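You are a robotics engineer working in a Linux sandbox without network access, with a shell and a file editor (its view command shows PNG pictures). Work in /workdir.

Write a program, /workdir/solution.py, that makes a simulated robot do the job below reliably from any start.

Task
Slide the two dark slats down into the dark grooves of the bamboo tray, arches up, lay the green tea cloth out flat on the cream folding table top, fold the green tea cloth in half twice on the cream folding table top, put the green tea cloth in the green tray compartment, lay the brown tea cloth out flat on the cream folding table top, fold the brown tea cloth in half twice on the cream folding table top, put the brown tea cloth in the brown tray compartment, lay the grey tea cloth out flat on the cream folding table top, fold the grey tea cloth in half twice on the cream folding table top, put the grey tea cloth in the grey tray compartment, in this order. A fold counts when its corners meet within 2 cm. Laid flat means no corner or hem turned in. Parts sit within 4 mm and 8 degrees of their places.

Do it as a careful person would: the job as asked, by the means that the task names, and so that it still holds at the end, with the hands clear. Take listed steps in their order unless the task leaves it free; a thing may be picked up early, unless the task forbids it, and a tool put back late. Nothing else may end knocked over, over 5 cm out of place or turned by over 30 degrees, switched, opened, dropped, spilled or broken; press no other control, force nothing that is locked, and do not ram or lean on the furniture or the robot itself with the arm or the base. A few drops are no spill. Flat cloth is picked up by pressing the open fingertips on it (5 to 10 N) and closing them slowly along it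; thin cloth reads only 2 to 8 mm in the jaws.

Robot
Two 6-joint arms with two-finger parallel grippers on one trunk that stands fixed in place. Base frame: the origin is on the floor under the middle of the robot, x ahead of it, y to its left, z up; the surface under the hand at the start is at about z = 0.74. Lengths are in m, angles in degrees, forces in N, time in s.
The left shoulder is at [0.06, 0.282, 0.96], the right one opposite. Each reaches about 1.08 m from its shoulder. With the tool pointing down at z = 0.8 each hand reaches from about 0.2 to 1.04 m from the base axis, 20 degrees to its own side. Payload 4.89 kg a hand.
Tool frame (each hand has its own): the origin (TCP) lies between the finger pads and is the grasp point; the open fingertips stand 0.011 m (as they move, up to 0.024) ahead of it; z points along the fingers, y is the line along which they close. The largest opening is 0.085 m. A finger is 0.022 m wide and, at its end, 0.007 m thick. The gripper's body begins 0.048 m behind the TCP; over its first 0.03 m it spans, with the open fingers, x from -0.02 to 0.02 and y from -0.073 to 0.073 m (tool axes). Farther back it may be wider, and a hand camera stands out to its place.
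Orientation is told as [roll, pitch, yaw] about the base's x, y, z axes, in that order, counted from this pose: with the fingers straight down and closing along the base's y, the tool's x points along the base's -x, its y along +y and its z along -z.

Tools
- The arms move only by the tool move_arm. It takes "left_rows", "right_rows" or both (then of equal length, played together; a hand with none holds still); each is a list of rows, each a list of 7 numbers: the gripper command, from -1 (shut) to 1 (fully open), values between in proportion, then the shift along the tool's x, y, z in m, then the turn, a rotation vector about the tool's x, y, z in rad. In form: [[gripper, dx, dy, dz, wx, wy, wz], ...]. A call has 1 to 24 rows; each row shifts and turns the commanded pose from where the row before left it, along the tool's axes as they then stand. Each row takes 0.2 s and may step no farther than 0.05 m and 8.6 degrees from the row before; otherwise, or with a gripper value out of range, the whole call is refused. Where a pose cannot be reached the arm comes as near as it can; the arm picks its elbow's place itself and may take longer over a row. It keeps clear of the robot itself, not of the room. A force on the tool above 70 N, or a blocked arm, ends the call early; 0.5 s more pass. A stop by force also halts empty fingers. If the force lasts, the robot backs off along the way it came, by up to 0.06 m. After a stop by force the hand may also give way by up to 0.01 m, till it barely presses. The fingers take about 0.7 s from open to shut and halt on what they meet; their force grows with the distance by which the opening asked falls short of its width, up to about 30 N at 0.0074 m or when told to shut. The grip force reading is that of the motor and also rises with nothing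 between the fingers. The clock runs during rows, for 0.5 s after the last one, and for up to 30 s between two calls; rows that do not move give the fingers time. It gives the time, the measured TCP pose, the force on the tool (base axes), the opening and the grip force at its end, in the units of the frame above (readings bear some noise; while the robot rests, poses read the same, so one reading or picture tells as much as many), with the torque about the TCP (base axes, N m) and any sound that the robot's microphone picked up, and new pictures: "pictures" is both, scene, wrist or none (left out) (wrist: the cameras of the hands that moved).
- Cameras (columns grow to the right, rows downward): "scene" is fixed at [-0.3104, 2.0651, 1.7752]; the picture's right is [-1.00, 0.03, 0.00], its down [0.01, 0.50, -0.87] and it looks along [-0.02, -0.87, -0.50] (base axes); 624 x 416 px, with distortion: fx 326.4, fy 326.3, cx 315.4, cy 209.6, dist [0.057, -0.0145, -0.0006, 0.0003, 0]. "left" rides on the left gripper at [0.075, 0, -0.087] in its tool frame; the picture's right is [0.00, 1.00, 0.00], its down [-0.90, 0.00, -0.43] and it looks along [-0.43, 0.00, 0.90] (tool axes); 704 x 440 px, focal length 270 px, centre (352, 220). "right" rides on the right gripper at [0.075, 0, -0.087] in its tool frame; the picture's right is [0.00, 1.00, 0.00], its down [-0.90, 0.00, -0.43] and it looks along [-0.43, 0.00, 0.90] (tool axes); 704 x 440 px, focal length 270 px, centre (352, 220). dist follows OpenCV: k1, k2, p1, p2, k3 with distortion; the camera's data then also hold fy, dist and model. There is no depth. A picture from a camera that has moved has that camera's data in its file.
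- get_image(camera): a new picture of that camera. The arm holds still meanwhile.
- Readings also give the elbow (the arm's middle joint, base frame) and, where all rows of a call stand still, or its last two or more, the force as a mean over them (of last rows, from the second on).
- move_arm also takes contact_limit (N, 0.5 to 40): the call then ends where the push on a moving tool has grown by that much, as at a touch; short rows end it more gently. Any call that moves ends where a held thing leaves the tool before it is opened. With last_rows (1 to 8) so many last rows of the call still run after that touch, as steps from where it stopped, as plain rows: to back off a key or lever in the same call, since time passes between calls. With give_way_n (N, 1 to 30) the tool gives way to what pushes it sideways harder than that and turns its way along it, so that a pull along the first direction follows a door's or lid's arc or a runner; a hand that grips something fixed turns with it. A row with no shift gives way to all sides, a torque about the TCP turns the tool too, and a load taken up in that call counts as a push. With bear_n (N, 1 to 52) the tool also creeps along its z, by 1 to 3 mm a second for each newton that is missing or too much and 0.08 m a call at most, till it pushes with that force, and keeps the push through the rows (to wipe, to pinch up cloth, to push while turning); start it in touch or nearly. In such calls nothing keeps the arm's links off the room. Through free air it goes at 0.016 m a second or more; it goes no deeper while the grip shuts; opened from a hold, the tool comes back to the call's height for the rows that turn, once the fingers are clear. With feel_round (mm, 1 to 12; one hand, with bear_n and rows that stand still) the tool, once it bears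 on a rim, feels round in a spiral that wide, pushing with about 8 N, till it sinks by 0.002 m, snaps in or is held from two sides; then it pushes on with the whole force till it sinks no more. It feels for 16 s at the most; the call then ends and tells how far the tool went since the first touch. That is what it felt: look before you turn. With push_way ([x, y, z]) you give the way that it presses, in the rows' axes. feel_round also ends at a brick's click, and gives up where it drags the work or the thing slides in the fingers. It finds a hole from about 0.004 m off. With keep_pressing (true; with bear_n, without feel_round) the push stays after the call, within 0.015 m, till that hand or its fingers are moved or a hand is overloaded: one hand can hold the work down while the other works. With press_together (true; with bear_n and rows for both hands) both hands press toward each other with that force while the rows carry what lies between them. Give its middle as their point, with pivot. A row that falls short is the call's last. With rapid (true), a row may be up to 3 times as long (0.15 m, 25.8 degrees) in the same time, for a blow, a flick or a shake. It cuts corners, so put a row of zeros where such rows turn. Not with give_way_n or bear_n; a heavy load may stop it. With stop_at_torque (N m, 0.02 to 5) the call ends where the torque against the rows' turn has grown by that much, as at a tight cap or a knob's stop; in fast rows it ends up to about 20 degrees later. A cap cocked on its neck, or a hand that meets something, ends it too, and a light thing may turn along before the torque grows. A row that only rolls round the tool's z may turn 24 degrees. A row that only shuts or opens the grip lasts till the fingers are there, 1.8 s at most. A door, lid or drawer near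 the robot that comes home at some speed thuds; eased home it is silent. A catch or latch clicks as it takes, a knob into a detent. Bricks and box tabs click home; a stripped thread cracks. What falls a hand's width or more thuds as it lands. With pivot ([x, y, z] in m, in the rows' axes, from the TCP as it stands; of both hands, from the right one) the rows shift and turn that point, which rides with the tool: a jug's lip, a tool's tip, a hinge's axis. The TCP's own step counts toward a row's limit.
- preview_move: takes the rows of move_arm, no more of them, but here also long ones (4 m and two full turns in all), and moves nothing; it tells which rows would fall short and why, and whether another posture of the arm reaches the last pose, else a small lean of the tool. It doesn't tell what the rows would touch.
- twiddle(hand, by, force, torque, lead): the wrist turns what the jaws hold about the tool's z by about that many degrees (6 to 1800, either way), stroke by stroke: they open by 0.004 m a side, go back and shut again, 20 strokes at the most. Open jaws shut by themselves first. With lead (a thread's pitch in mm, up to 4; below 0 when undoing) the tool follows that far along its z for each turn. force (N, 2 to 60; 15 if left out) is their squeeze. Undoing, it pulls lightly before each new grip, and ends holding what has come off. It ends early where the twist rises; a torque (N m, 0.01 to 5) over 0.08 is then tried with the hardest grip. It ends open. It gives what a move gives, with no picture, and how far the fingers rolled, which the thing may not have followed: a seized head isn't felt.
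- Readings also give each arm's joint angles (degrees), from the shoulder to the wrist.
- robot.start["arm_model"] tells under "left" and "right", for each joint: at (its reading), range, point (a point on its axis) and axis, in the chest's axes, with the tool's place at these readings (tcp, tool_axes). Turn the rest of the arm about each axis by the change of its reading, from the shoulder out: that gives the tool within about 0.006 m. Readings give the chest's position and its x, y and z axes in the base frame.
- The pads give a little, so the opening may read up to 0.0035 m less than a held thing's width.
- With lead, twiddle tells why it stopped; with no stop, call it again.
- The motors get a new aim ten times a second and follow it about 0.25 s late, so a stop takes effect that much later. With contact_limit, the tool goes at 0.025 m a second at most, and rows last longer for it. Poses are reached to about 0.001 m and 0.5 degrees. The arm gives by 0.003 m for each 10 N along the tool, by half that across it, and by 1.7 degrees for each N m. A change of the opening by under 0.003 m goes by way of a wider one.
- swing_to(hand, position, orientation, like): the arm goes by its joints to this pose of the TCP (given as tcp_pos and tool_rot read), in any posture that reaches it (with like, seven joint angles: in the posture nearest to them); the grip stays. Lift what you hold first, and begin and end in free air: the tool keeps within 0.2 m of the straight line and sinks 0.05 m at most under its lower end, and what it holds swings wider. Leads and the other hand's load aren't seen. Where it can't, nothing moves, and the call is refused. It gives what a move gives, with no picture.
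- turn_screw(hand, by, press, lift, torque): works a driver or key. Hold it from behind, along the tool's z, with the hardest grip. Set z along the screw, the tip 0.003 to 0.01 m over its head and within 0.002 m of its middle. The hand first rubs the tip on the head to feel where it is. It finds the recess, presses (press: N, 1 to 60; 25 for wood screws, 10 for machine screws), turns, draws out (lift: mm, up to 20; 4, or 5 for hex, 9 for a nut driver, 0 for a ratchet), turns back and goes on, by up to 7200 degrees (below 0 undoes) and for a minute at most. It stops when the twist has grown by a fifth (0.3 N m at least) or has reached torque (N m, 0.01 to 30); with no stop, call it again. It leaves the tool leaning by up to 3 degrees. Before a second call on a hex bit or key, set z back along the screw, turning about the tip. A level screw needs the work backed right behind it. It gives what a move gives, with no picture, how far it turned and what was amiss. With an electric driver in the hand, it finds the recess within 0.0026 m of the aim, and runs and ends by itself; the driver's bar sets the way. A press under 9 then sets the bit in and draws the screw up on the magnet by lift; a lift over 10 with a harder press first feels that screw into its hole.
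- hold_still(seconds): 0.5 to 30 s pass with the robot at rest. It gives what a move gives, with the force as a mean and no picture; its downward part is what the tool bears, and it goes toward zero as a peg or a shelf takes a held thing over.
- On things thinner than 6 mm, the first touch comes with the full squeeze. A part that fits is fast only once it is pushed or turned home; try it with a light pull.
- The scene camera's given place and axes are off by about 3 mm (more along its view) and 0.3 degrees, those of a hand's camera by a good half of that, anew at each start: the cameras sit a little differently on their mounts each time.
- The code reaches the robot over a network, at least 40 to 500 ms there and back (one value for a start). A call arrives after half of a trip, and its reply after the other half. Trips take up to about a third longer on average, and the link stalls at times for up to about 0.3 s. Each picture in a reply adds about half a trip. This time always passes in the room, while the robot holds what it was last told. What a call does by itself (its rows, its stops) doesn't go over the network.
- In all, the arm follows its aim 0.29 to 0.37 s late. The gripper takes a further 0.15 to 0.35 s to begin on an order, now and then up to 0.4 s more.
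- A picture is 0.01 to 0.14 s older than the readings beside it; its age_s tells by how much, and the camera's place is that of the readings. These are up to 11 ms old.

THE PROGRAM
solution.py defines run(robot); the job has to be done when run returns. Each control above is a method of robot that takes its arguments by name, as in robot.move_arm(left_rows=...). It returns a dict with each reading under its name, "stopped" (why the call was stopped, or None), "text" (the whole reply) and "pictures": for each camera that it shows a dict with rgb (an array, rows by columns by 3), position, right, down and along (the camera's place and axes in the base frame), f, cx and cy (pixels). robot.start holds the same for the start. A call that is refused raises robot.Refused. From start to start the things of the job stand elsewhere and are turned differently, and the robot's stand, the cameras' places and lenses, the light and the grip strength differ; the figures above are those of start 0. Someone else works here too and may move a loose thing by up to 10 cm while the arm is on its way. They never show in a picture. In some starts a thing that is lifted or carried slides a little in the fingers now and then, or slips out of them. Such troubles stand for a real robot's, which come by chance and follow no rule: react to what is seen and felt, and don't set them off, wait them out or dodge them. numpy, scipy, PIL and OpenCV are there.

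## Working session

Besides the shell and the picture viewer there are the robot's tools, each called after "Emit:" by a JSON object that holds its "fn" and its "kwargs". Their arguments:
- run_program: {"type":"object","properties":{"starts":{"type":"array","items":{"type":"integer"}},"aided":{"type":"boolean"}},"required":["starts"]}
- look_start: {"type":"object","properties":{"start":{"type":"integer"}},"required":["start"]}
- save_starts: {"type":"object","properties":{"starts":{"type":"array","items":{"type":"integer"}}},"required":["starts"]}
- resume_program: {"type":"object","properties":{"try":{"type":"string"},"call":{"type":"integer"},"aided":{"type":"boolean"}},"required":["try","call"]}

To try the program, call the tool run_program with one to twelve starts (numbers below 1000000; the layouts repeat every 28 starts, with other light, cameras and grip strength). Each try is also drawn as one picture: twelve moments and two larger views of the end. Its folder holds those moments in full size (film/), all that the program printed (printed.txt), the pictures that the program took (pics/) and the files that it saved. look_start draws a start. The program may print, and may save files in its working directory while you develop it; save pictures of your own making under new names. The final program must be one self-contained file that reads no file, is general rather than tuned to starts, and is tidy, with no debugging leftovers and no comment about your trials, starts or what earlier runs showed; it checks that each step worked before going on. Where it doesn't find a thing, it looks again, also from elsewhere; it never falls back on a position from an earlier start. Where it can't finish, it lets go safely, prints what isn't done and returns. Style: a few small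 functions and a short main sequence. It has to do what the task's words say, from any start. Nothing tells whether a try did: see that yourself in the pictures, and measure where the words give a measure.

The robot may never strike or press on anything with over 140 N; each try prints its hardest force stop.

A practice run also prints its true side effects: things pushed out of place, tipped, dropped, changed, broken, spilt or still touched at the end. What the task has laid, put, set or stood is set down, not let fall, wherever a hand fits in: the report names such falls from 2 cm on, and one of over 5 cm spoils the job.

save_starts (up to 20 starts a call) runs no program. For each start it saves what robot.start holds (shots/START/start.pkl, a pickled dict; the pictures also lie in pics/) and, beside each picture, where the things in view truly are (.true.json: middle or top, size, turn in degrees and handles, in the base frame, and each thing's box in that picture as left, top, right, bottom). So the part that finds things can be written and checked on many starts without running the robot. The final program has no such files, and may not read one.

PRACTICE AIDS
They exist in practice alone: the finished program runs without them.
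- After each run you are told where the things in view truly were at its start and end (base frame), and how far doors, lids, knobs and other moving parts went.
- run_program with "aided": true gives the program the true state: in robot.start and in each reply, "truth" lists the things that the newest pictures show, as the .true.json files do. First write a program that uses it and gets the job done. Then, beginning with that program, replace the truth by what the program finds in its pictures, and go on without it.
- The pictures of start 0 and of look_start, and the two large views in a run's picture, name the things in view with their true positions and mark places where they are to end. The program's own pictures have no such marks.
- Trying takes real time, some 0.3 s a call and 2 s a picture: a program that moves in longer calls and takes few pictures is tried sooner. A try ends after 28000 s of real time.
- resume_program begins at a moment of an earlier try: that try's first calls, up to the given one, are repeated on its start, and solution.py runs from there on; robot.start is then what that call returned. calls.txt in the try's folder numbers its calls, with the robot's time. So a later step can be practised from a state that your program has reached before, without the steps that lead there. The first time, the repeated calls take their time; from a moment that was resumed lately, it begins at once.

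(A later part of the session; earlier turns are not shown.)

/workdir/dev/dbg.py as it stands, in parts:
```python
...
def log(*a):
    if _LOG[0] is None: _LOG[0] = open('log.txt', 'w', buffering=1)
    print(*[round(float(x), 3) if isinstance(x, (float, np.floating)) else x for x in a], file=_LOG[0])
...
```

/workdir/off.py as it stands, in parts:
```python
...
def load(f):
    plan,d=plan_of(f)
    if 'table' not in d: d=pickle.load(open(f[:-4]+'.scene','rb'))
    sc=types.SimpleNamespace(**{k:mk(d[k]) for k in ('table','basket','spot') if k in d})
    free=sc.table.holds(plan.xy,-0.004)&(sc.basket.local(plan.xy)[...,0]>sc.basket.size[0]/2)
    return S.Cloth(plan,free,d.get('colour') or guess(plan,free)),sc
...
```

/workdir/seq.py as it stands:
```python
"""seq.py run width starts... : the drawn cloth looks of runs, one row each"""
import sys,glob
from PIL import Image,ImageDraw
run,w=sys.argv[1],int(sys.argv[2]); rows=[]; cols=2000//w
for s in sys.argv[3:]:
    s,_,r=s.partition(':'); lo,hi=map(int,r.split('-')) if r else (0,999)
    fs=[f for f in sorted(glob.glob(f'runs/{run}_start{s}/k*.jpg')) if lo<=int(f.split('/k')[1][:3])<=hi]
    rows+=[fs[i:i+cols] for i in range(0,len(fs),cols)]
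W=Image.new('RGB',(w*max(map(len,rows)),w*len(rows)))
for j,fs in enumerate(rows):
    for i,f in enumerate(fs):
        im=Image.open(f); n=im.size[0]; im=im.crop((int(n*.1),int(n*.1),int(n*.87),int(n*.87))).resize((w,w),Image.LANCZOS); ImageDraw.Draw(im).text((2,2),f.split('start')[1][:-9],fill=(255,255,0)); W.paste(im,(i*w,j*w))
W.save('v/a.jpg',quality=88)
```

```bash
cd /workdir; cat > brief.py <<'E'
import sys,re
run=sys.argv[1]
for s in sys.argv[2:]:
    out=[]
    for l in open(f'runs/{run}_start{s}/log.txt'):
        l=l.strip()
        if not l or l[0]=='#' or l.startswith(('flat?','basket','heap','sense','Mon','Tue')): continue
        m=re.match(r'k(\d+)_left area (.*)',l)
        if m: out.append(f'|k{int(m[1])} {float(m[2]):.2f}'); continue
        if l.startswith('pair'):
            t=re.findall(r'\(([\d.]+), (\d+)\)',l); out.append('P'+'/'.join(f'{float(a):.1f}' for a,b in t)+('+' if l.endswith(' 1.0') else '-')); continue
        if l.startswith('pinch'):
            out.append(('r' if l[6]!='0' else '')+'w'+'/'.join(re.findall(r': ([-\d.]+)',l))); continue
        if l.startswith('span'): out.append('s'+l[5:]); continue
        out.append(l)
    print('==',s,' '.join(out))
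E
python3 brief.py 013 8 10 11 13 14 18 21 26
```

```text
== 8 (27, 0) Mon Dec 21 22:10:40 2026 |k4 0.30 P0.2/1.0+ w3.6/1.9 s0.17 |k5 0.34 P0.2/0.7+ w6.5/2.0 s0.212 |k6 0.44 P1.0/0.6- w2.9/2.8 s0.146 |k7 0.47 P0.6/0.4- w3.7/2.9 s0.132 |k8 0.44 P0.0/0.3+ w6.9/2.6 |k9 0.41 single left 0.912 w2.6 |k10 0.43 P0.9/0.7- w6.0/2.9 s0.156 |k11 0.81 P1.0/0.9- w3.6/0.2 rw3.7 s0.146 |k12 0.79 P0.2/1.0+ FLIP w2.5/0.2 rw3.5 s0.147 |k13 0.73 P0.9/0.2- w2.8/1.2 rw4.8 s0.122 |k14 0.72 P0.5/0.9+ w2.0/2.2 s0.157 |k15 0.89 FLAT 402.4 END Cap()
== 10 (20, 8) Mon Dec 21 22:09:39 2026 |k4 0.32 P0.3/0.0+ w7.8/0.1 rw1.8 s0.149 |k5 0.31 P0.8/0.0+ w2.4/2.0 s0.19 |k6 0.39 P0.2/0.1- w7.6/2.1 s0.224 |k7 0.42 P1.0/0.2+ w2.3/3.1 s0.158 |k8 0.84 pull |k9 0.89 wipe 2 0.03 |k10 0.94 unroll 2 0.026 |k11 0.94 P1.0/1.0- FLIP w0.0/3.0 rw3.2 s0.156 |k12 0.69 P1.0/0.0- w8.6/1.7 s0.179 |k13 0.78 P0.2/0.8- w1.9/2.2 |k14 0.51 P0.0/1.0- w3.1/3.1 s0.164 |k15 0.66 P0.9/0.0- w3.1/4.0 s0.157 |k16 0.69 single left 0.763 w2.4 |k17 0.41 END Cap()
== 11 (27, 0) Mon Dec 21 22:10:37 2026 |k4 0.28 single left 0.914 w2.3 |k5 0.37 single left 1.0 w2.3 |k6 0.35 P0.2/0.5- w4.0/2.7 s0.213 |k7 0.54 P0.5/0.1- w3.1/3.4 s0.199 |k8 0.59 P1.0/1.0+ w2.0/2.5 s0.154 |k9 0.83 pull |k10 0.92 |k11 0.91 |k12 0.92 |k13 0.91 |k14 0.92 |k15 0.91 P1.0/1.0- FLIP w2.1/2.4 s0.167 |k16 0.76 P0.3/0.4- w2.9/3.2 s0.187 |k17 0.74 P1.0/1.0+ w0.0/2.4 rw2.5 s0.18 |k18 0.89 FLAT 304.0 |k19 0.89 FLAT 306.1 |k20 0.89 FLAT 308.3 |k21 0.89 FLAT 310.3 |k22 0.89 FLAT 312.5 |k23 0.89 FLAT 314.6 |k24 0.89 FLAT 316.8 |k25 0.89 FLAT 319.2 |k26 0.89 FLAT 321.3 |k27 0.89 FLAT 323.5 |k28 0.89 FLAT 325.7 |k29 0.89 FLAT 327.9 |k30 0.89 FLAT 330.0 |k31 0.89 FLAT 332.1 |k32 0.89 FLAT 334.2 |k33 0.89 FLAT 336.3 |k34 0.89 FLAT 338.6 |k35 0.89 FLAT 341.1 |k36 0.89 FLAT 343.3 |k37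 0.89 FLAT 345.3 |k38 0.89 FLAT 347.5 |k39 0.89 FLAT 349.7 |k40 0.89 FLAT 351.9 |k41 0.89 FLAT 354.0 |k42 0.89 FLAT 356.2 |k43 0.89 FLAT 358.3 |k44 0.89 FLAT 360.3 |k45 0.89 FLAT 362.4 |k46 0.89 FLAT 364.6 |k47 0.89 FLAT 366.7 |k48 0.89 FLAT 368.9 |k49 0.89 FLAT 371.1 |k50 0.89 FLAT 373.1 |k51 0.89 FLAT 375.2 |k52 0.89 FLAT 377.4 |k53 0.89 FLAT 379.5 |k54 0.89 FLAT 381.6 |k55 0.89 FLAT 383.8 |k56 0.89 FLAT 385.9 |k57 0.89 FLAT 388.1 |k58 0.89 FLAT 390.2 |k59 0.89 FLAT 392.2 |k60 0.89 FLAT 394.1 |k61 0.89 FLAT 396.2 |k62 0.89 FLAT 398.4 |k63 0.89 FLAT 400.4 END Cap()
== 13 (20, 8) Mon Dec 21 22:08:42 2026 |k4 0.33 single left 1.0 w2.1 |k5 0.48 P0.0/1.0+ w3.7/2.5 s0.237 |k6 0.36 P0.4/0.9- w3.4/2.5 s0.165 |k7 0.45 P1.0/1.0- w1.8/2.4 s0.161 |k8 0.94 pull |k9 0.95 wipe 3 0.05 |k10 0.00
== 14 (27, 0) Mon Dec 21 22:08:42 2026 |k4 0.27 single left 1.0 w2.0 |k5 0.33 P0.2/0.6- w4.0/4.3 s0.158 |k6 0.54 P0.4/0.3- w4.1/2.4 s0.177 |k7 0.53 P0.1/0.6- w3.4/4.1 s0.162 |k8 0.53 P0.0/1.0- w2.0/0.0 rw1.9 s0.211 |k9 0.31 P0.0/0.1- w2.9/0.0 rw2.7 s0.157 |k10 0.34 P0.0/0.8- w4.8/1.6 s0.191 |k11 0.36 P0.0/1.0- w2.4/3.0 s0.239 |k12 0.34 single left 0.922 w3.4 |k13 0.25 single left 1.0 w3.7 |k14 0.27 single left 1.0 w2.9 |k15 0.31 P0.0/0.7+ w2.3/1.6 s0.197 |k16 0.47 END Cap()
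== 18 (20, 8) Mon Dec 21 22:08:41 2026 |k4 0.29 single left 0.901 w1.6 |k5 0.30 P0.1/0.3- w3.8/3.1 s0.18 |k6 0.43 single left 1.0 w1.1 rw2.5 |k7 0.35 P0.1/0.5+ w3.0/2.7 s0.223 |k8 0.42 P0.9/0.7+ w4.1/2.2 s0.211 |k9 0.44 P1.0/0.0+ w3.6/2.3 s0.182 |k10 0.45 P1.0/1.0+ w2.6/1.7 s0.158 |k11 0.72 P1.0/1.0- w2.1/2.4 s0.156 |k12 0.77 P0.2/0.9- w2.4/3.5 s0.145 |k13 0.82 pull |k14 0.86 FLAT 340.0 w2.4/2.8 |k15 0.46 rect? [0.122 0.261] 43.42 0.868 HALF 363.6 w1.9/3.9 |k16 0.27 rect? [0.132 0.138] 50.711 0.881 QUARTER 384.1 VARIANT out35 w3.9 lifted 3.9 PLACED 409.9 END Cap()
== 21 (27, 0) Mon Dec 21 22:10:41 2026 |k4 0.29 single left 0.983 w3.5 |k5 0.31 P0.9/0.2+ w3.1/3.1 s0.229 |k6 0.59 P1.0/1.0+ w1.9/2.0 s0.146 |k7 0.85 pull |k8 0.86 wipe 1 -0.014 |k9 0.89 unroll 3 0.014 |k10 0.89 P1.0/0.7+ FLIP w2.0/2.3 s0.171 |k11 0.79 P0.9/1.0- w2.5/2.3 s0.165 |k12 0.83 pull |k13 0.86 |k14 0.86 |k15 0.86 P1.0/0.9- w2.5/2.6 s0.168 |k16 0.87 FLAT 273.9 w2.6/2.3 |k17 0.45 rect? [0.133 0.249] 45.56 0.81 HALF 296.9 w2.1 TRIAL k018_trial (0, 0.035, 10, 0.005) 2.1 w4.9 TRIAL k019_trial (0, 0.035, 4, 0.016) 4.9 w2.0 TRIAL k020_trial (0, 0.035, 18, 0.016) 2.0 |k21 0.44 w4.0 TRIAL k022_trial (20, 0.035, 13, 0.016) 4.0 w3.9 TRIAL k023_trial (0, 0.035, 7, 0.016) 3.9 w2.6 TRIAL k024_trial (0, 0.035, 11, 0.016) 2.6 |k25 0.47 w8.8/3.4 |k26 0.33 rect? [0.184 0.145] 52.125 0.748 END Cap()
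== 26 (20, 8) Mon Dec 21 22:09:43 2026 |k4 0.30 single left 0.6 w3.5 |k5 0.33 single left 1.0 w3.4 |k6 0.34 P0.0/0.8- w0.0/2.0 rw3.4 s0.165 |k7 0.35 P0.0/0.3- w1.4/1.3 |k8 0.32 P0.9/0.1+ w4.8/2.4 s0.22 |k9 0.37 P0.9/0.0+ w4.8/2.4 s0.186 |k10 0.37 P0.2/0.0+ w3.8/2.0 s0.171 |k11 0.38 P0.0/0.9- w0.0/2.0 rw2.2 s0.155 |k12 0.84 |k13 0.84 |k14 0.84 |k15 0.84 P1.0/1.0+ FLIP w2.6/2.7 s0.136 |k16 0.72 P0.0/0.3+ w1.8/4.1 s0.158 |k17 0.70 P0.0/0.4+ w1.5/6.2 s0.22 |k18 0.61 single left 1.0 w1.7 |k19 0.45 END Cap()
```

```bash
cd /workdir; python3 seq.py 013 200 0 3 5 7; python3 -c "
from PIL import Image; print(Image.open('v/a.jpg').size)"
```

```text
(2000, 1600)
```

View /workdir/v/a.jpg

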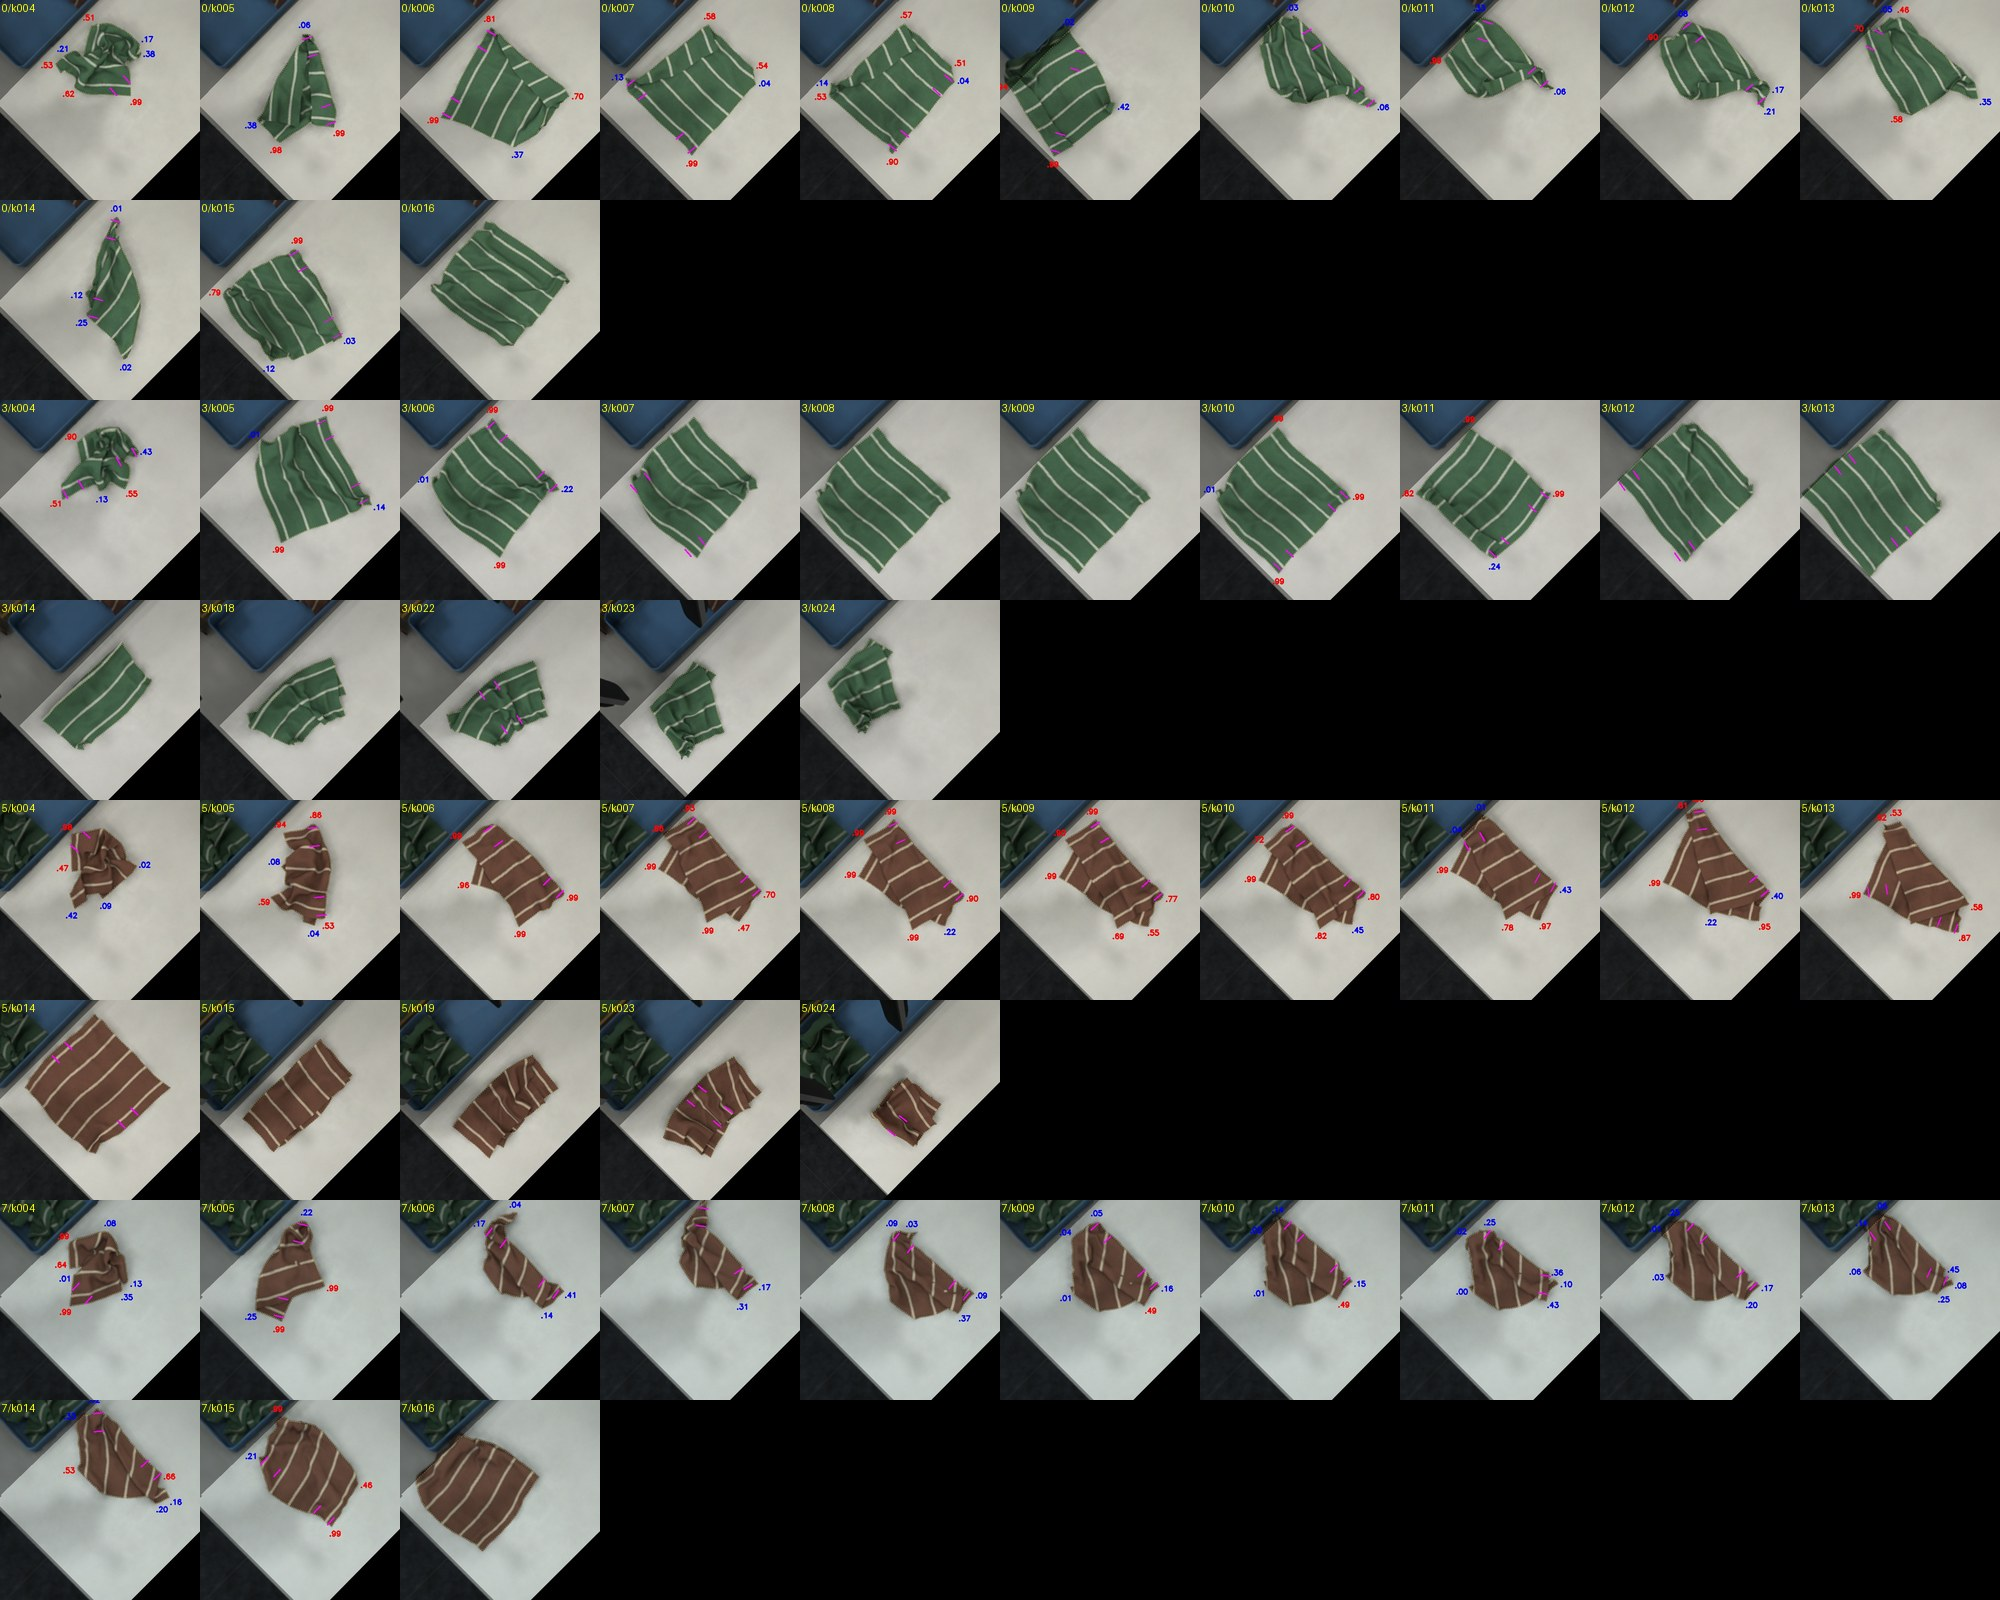

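```bash
cd /workdir; python3 seq.py 013 200 8 10 11:0-19 13 14; cp v/a.jpg v/b.jpg; python3 seq.py 013 200 18 21 26
```

```text
(no output)
```

View /workdir/v/b.jpg

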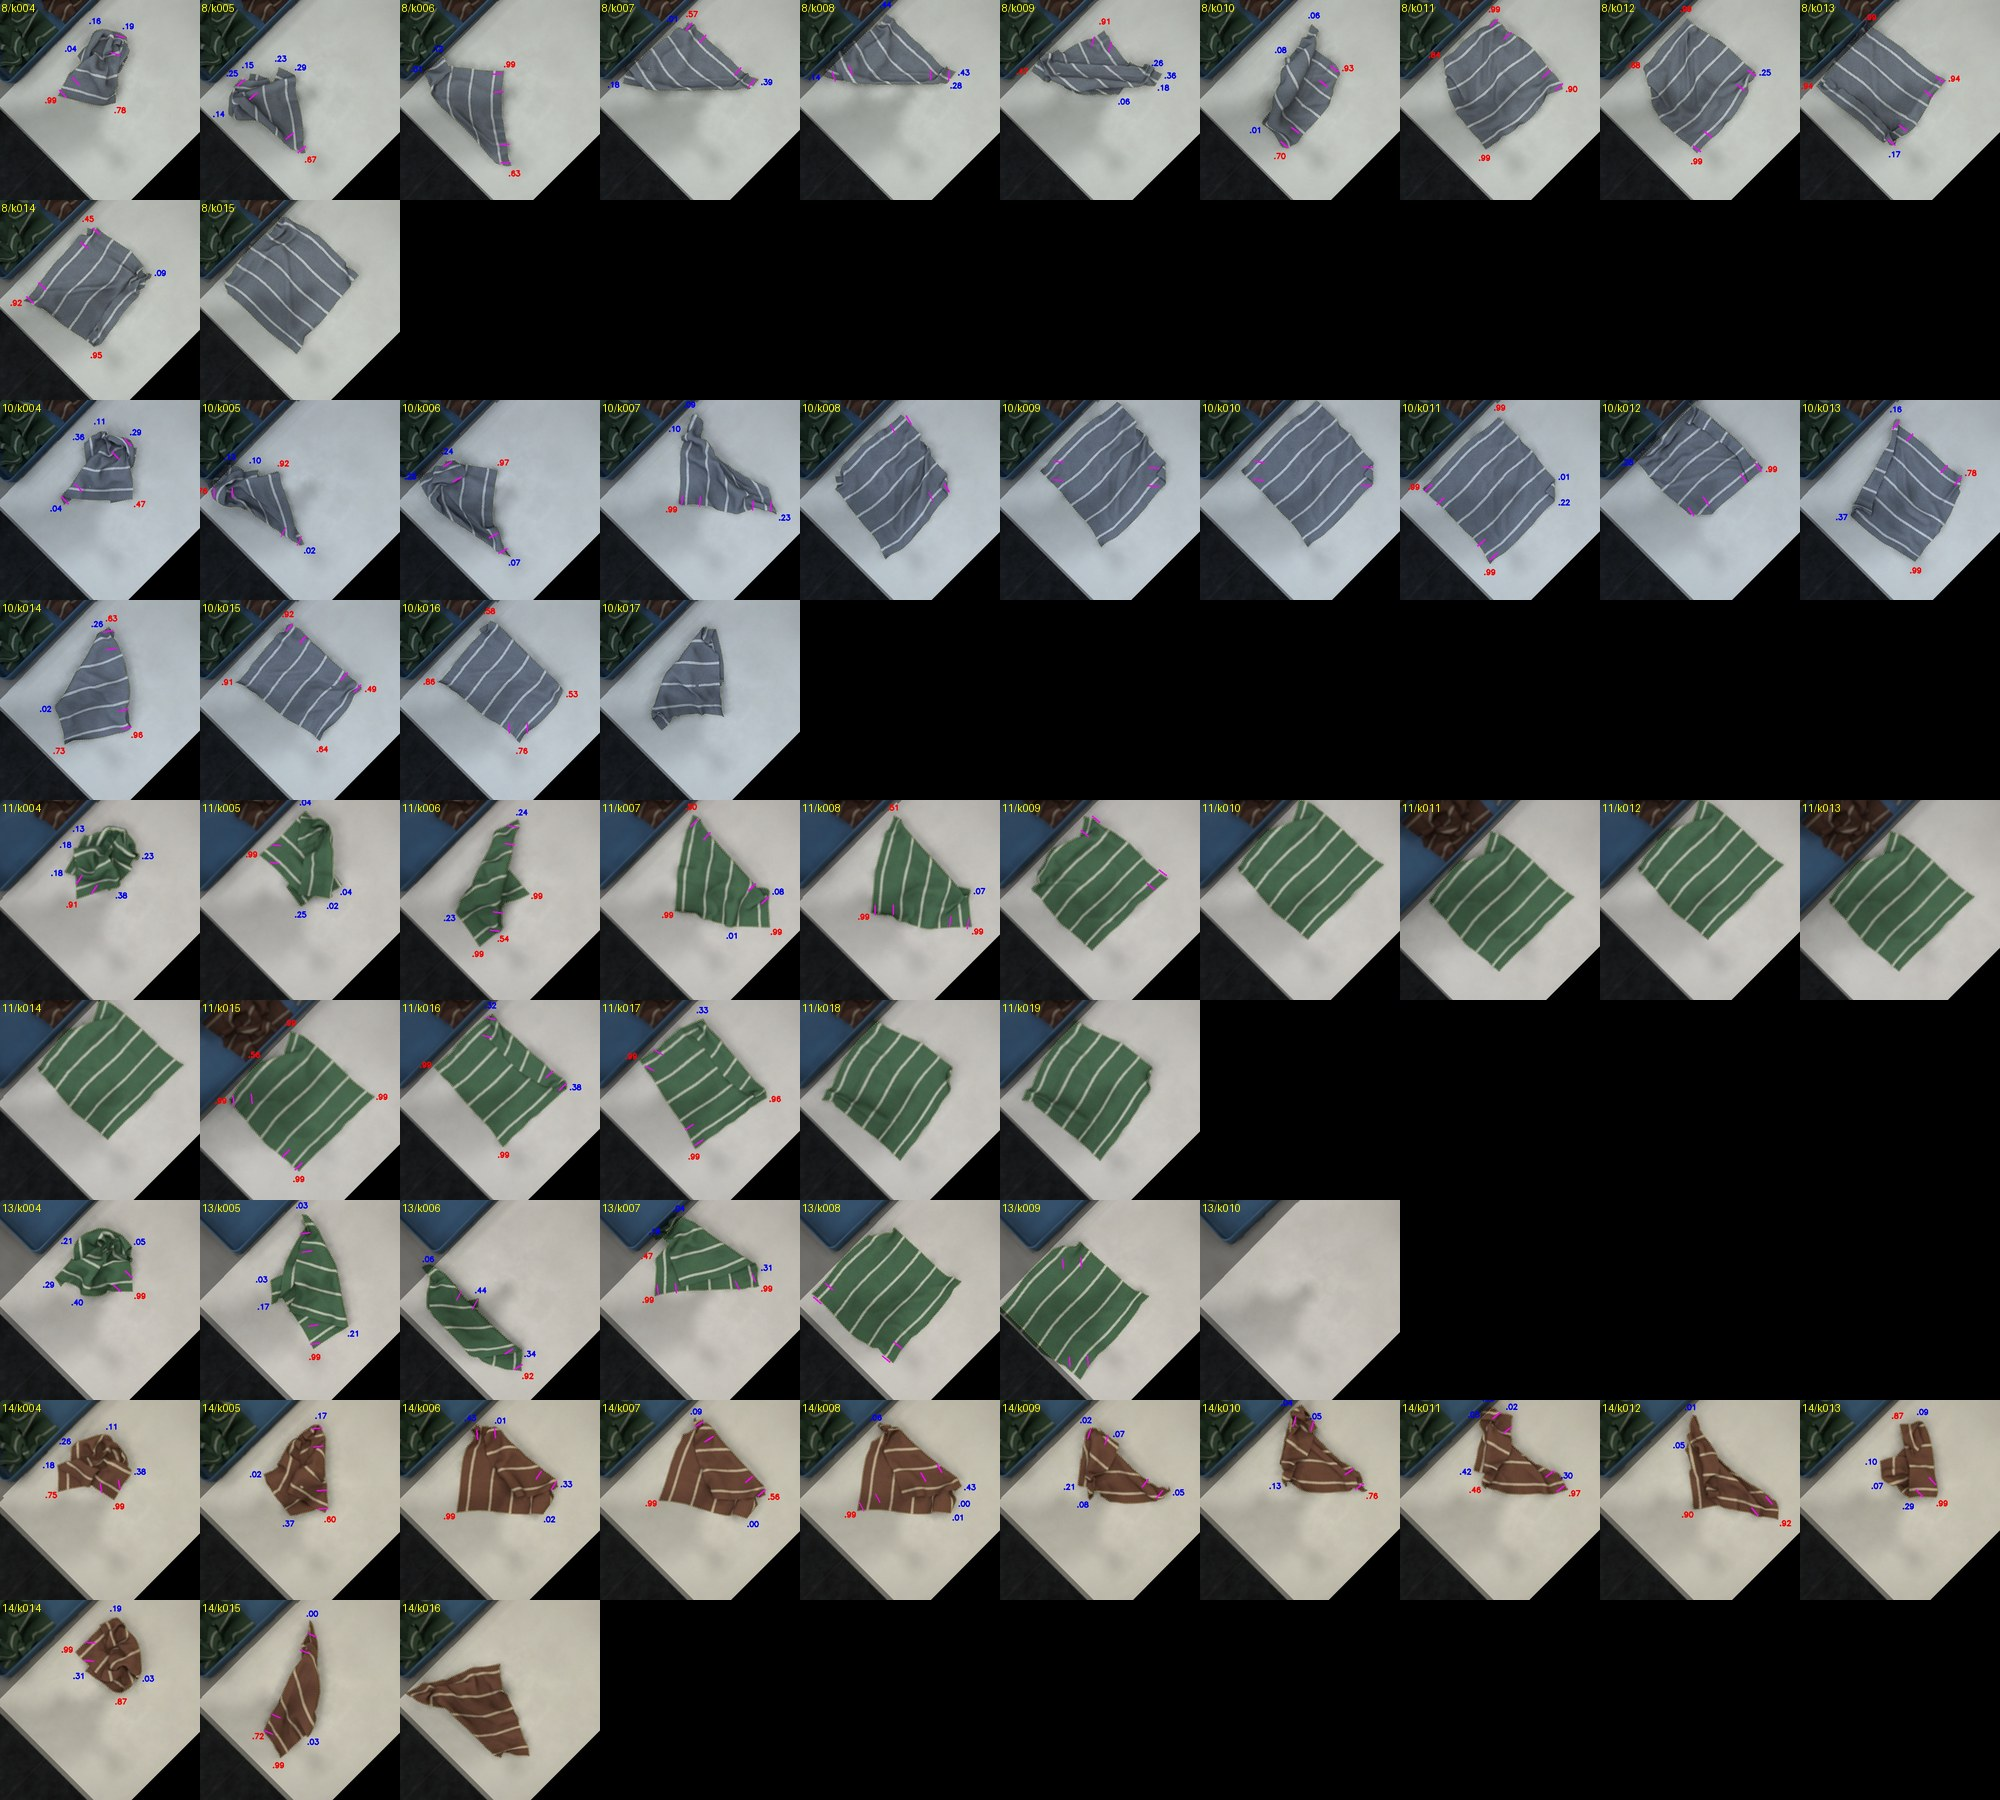

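View /workdir/v/a.jpg

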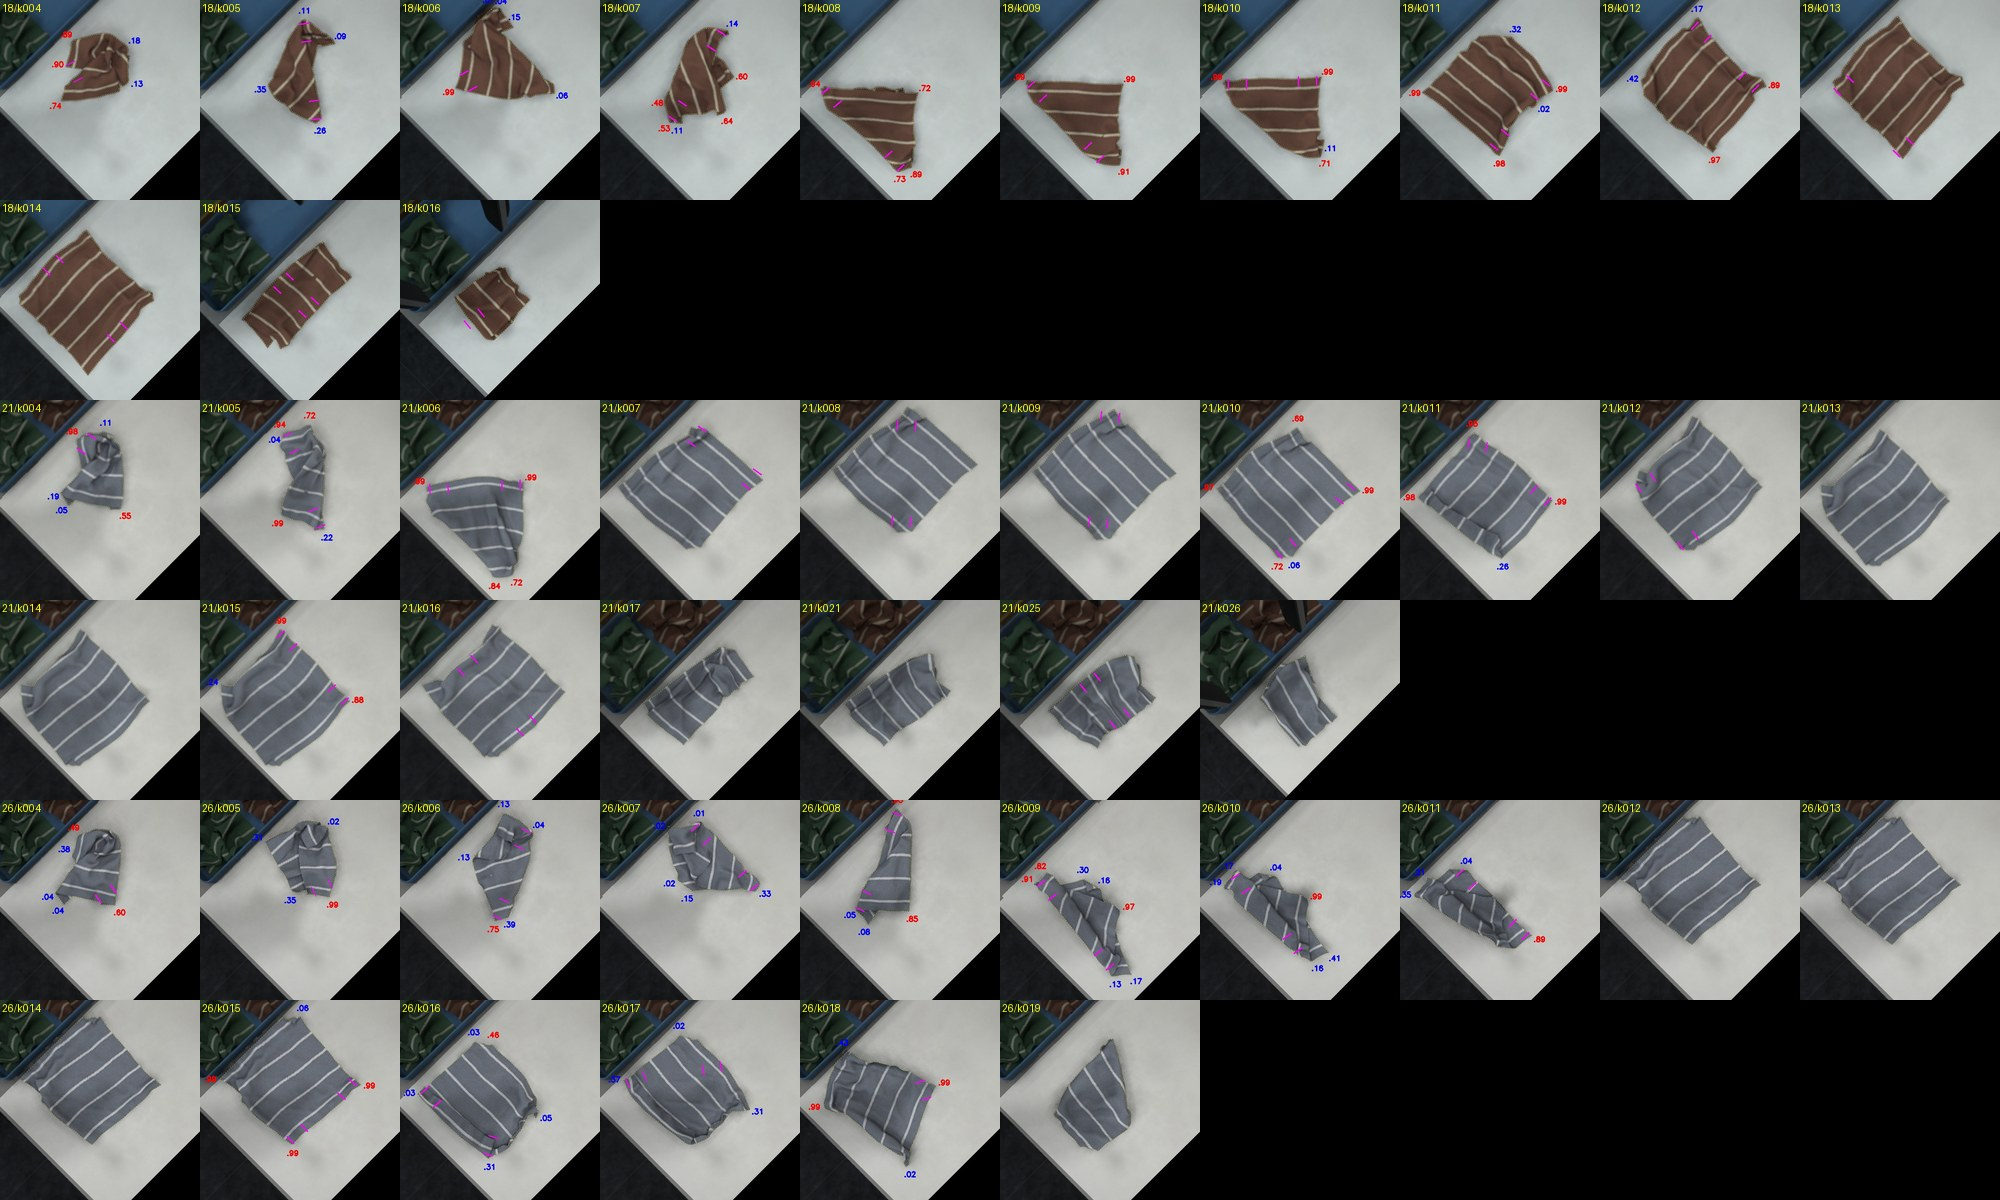

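```bash
cd /workdir; tail -22 runs/013_start13/log.txt | cut -c1-220; tail -8 runs/013_start13/calls.txt | cut -c1-300; cat runs/013_start13/printed.txt | head; python3 - <<'E'
import json,glob
for s in (0,1,2,3,5,7):
    f=glob.glob(f'shots/{s}/pics/*scene*.true.json')+glob.glob(f'shots/{s}/*scene*.true.json')
    d=json.load(open(f[0]))
    d=d if isinstance(d,list) else d.get('things',d)
    print(s)
    for t in d:
        c=t.get('centre') or t.get('top') or t.get('middle')
        print('   ',t['name'],'U%.3f V%.3f z%.3f'%((c[0]+c[1])/2**.5,(c[1]-c[0])/2**.5,c[2]),t.get('size'),t.get('yaw'))
    if s>=1: break
E
```

```text
span 0.161
  #66 t162 n15 4.0/18s R 0.800 0.046 h0.007 y-70 l0 w1.5 F[ 0.6 -1.2  4.9] L 0.916 0.160 h0.006 y-50 l0 w2.4 ROOM -0.001
  #67 t165 n11 3.1/13s R 0.786 0.032 h0.005 y-70 l0 w43.4 L 0.931 0.176 h0.003 y-50 l0 w43.2
  #68 t167 n3 1.7/3s L 0.932 0.177 h0.111 y-50 l2 w43.2 R 0.787 0.031 h0.110 y-70 l0 w43.4
  #69 t170 n9 2.7/3s L 0.776 0.175 h0.338 y-135 l10 w85.3 R 0.621 -0.052 h0.130 y45 l0 w43.4
k008_left area 0.937
flat? [0.241 0.24  0.242 0.193] [ 92.  80.  69. 100.] [0.248 0.254] 39.883
pull
  #71 t173 n7 3.3/3s R 0.628 0.189 h0.069 y40 l0 w0.0 L 0.786 0.325 h0.070 y-140 l0 w0.1
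  #72 t174 n3 1.5/4s R 0.629 0.188 h0.003 y40 l0 w0.0 L 0.788 0.325 h0.004 y-140 l0 w0.1
  #73 t177 n10 3.0/10s R 0.596 0.225 h0.001 y40 l0 e[ 2  0 -3] w0.0 F[ 1.1 -0.7  3.5] L 0.759 0.364 h0.001 y-140 l0 e[ 1  1 -3] w0.1 F[ 1.2 -1.4  4.3]
  #74 t179 n3 1.5/5s L 0.758 0.365 h0.108 y-140 l0 w0.1 R 0.594 0.225 h0.108 y40 l0 w0.0
  #75 t181 n7 2.4/3s L 0.777 0.175 h0.337 y-135 l10 w85.1 R 0.620 -0.053 h0.129 y45 l0 w0.0
k009_left area 0.948
flat? [0.235 0.243 0.247 0.199] [ 99.  78.  71. 112.] [0.252 0.25 ] 38.522
wipe 3 0.05
  #77 t185 n7 3.5/3s R 0.740 0.119 h0.069 y86 l0 w0.0 L 0.756 0.346 h0.068 y-94 l0 w0.1
  #78 t186 n3 1.5/4s R 0.743 0.117 h0.004 y86 l0 w0.0 L 0.756 0.344 h0.005 y-94 l0 w0.1
  #79 t189 n11 3.1/26s R 0.737 0.030 h0.002 y86 l1 e[ 2  5 -2] w0.0 F[ 1.6 14.2  3.2] L 0.756 0.340 h0.001 y-94 l0 e[ 0 -4 -3] w0.1 F[ -0.4 -10.    3.7]
  #80 t191 n3 1.5/14s L 0.754 0.339 h0.108 y-94 l1 w0.1 F[-1.1 -9.9 -0.4] R 0.736 0.030 h0.108 y86 l1 w0.0 F[ 0.8  9.5 -0.5]
  #81 t193 n7 2.3/15s L 0.776 0.175 h0.336 y-135 l10 w85.3 R 0.622 -0.057 h0.131 y45 l1 e[ 1 -4  1] w0.0
k010_left area 0.0
75 181.2 s move_arm
76 181.5 s get_image
77 184.7 s move_arm
78 186.2 s move_arm
79 189.3 s move_arm
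80 190.8 s move_arm
81 193.1 s move_arm
82 193.4 s get_image
0
    bamboo tray U0.298 V-0.622 z0.756 [0.182, 0.502, 0.032] -135.0
    dark slat U0.298 V-0.294 z0.765 [0.168, 0.005, 0.042] -135.0
    dark slat U0.298 V-0.334 z0.765 [0.168, 0.005, 0.042] -135.0
    green tea cloth U0.503 V-0.444 z0.758 None None
    cream folding table top U0.809 V-0.594 z0.740 [1.259, 0.69] -135.0
    green tray compartment U0.298 V-0.457 z0.747 [0.16, 0.16] -135.0
    brown tea cloth U0.495 V-0.618 z0.758 None None
    brown tray compartment U0.298 V-0.622 z0.747 [0.16, 0.16] -135.0
    grey tea cloth U0.491 V-0.787 z0.761 None None
    grey tray compartment U0.298 V-0.787 z0.747 [0.16, 0.16] -135.0
    narrow basket U0.498 V-0.612 z0.757 [0.155, 0.52, 0.035] -137.0
1
    bamboo tray U0.286 V-0.530 z0.756 [0.182, 0.502, 0.032] -134.0
    dark slat U0.303 V-0.172 z0.761 [0.168, 0.005, 0.042] -137.0
    dark slat U0.298 V-0.234 z0.765 [0.168, 0.005, 0.042] -135.0
    green tea cloth U0.520 V-0.363 z0.758 None None
    cream folding table top U0.810 V-0.494 z0.740 [1.259, 0.69] -135.0
    green tray compartment U0.284 V-0.364 z0.747 [0.16, 0.16] -134.0
    brown tea cloth U0.547 V-0.536 z0.758 None None
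    brown tray compartment U0.286 V-0.530 z0.747 [0.16, 0.16] -134.0
    grey tea cloth U0.578 V-0.702 z0.761 None None
    grey tray compartment U0.288 V-0.694 z0.747 [0.16, 0.16] -134.0
    narrow basket U0.549 V-0.530 z0.757 [0.155, 0.52, 0.035] -126.0
```

```bash
cd /workdir; python3 - <<'E'
import pickle,glob,re,numpy as np,cv2
ims=[]
for s in (3,5,21):
    for l in open(f'runs/013_start{s}/log.txt'):
        if l.startswith('TRIAL'):
            k=l.split()[1]; im=pickle.load(open(f'runs/013_start{s}/{k}.pkl','rb'))['pic']['rgb'][90:440,150:554,::-1]
            im=np.clip(im*(215/np.percentile(im,92)),0,255).astype(np.uint8); im=cv2.resize(im,(330,286))
            cv2.putText(im,f'{s} '+l[17:].strip(),(3,14),0,0.45,(0,0,255),1); ims.append(im)
cv2.imwrite('v/a.jpg',np.vstack([np.hstack(ims[i:i+6]) for i in range(0,18,6)]))
E
```

```text
(no output)
```

View /workdir/v/a.jpg

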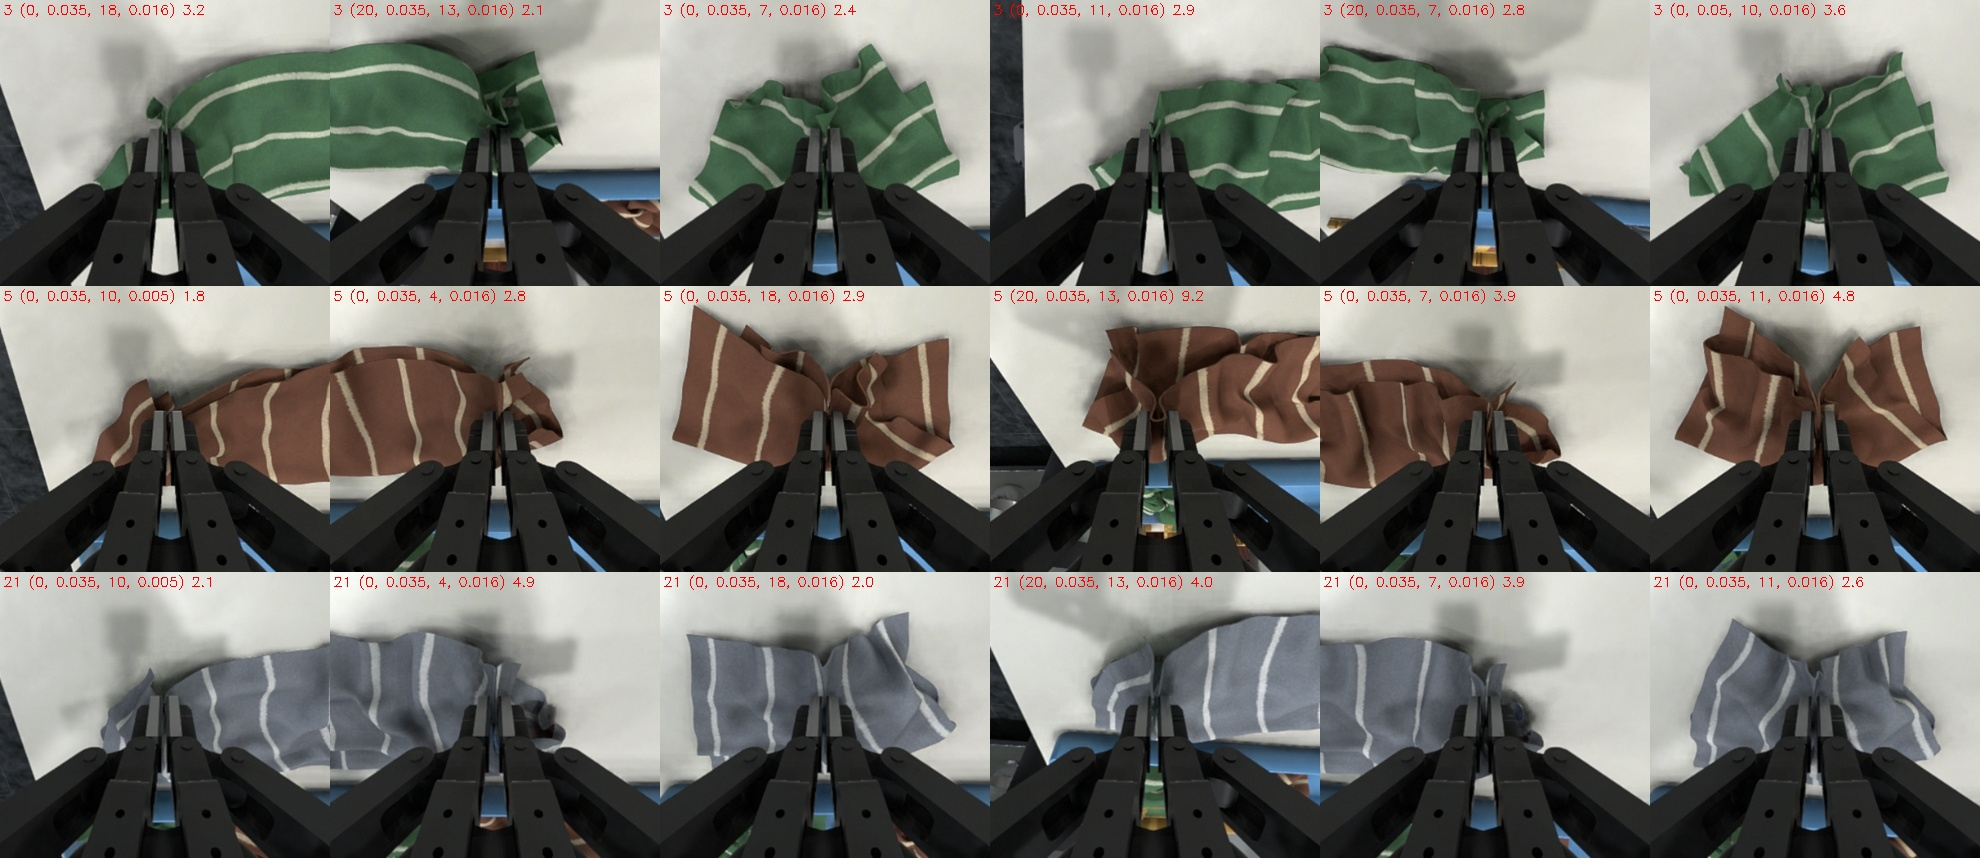

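```bash
cd /workdir; ls runs/013_start18/pics | grep png | tail -12; ls runs/013_start5/pics | grep png| tail -9; python3 - <<'E'
import glob,cv2,numpy as np
ims=[]
for s in (18,5):
    fs=sorted(glob.glob(f'runs/013_start{s}/pics/*.png'))[-6:]
    for f in fs:
        im=cv2.imread(f)[0:440,110:594]; im=np.clip(im*(215/np.percentile(im,92)),0,255).astype(np.uint8).copy(); cv2.putText(im,f[9:],(3,14),0,0.5,(0,0,255),1); ims.append(im)
cv2.imwrite('v/a.jpg',np.vstack([np.hstack(ims[i:i+4]) for i in range(0,12,4)]))
E
```

```text
166_right.png
173_left.png
180_left.png
186_left.png
187_right.png
193_left.png
199_left.png
200_right.png
206_left.png
212_left.png
214_left.png
221_right.png
231_left.png
241_left.png
246_left.png
253_left.png
254_right.png
259_left.png
265_left.png
267_left.png
274_right.png
```

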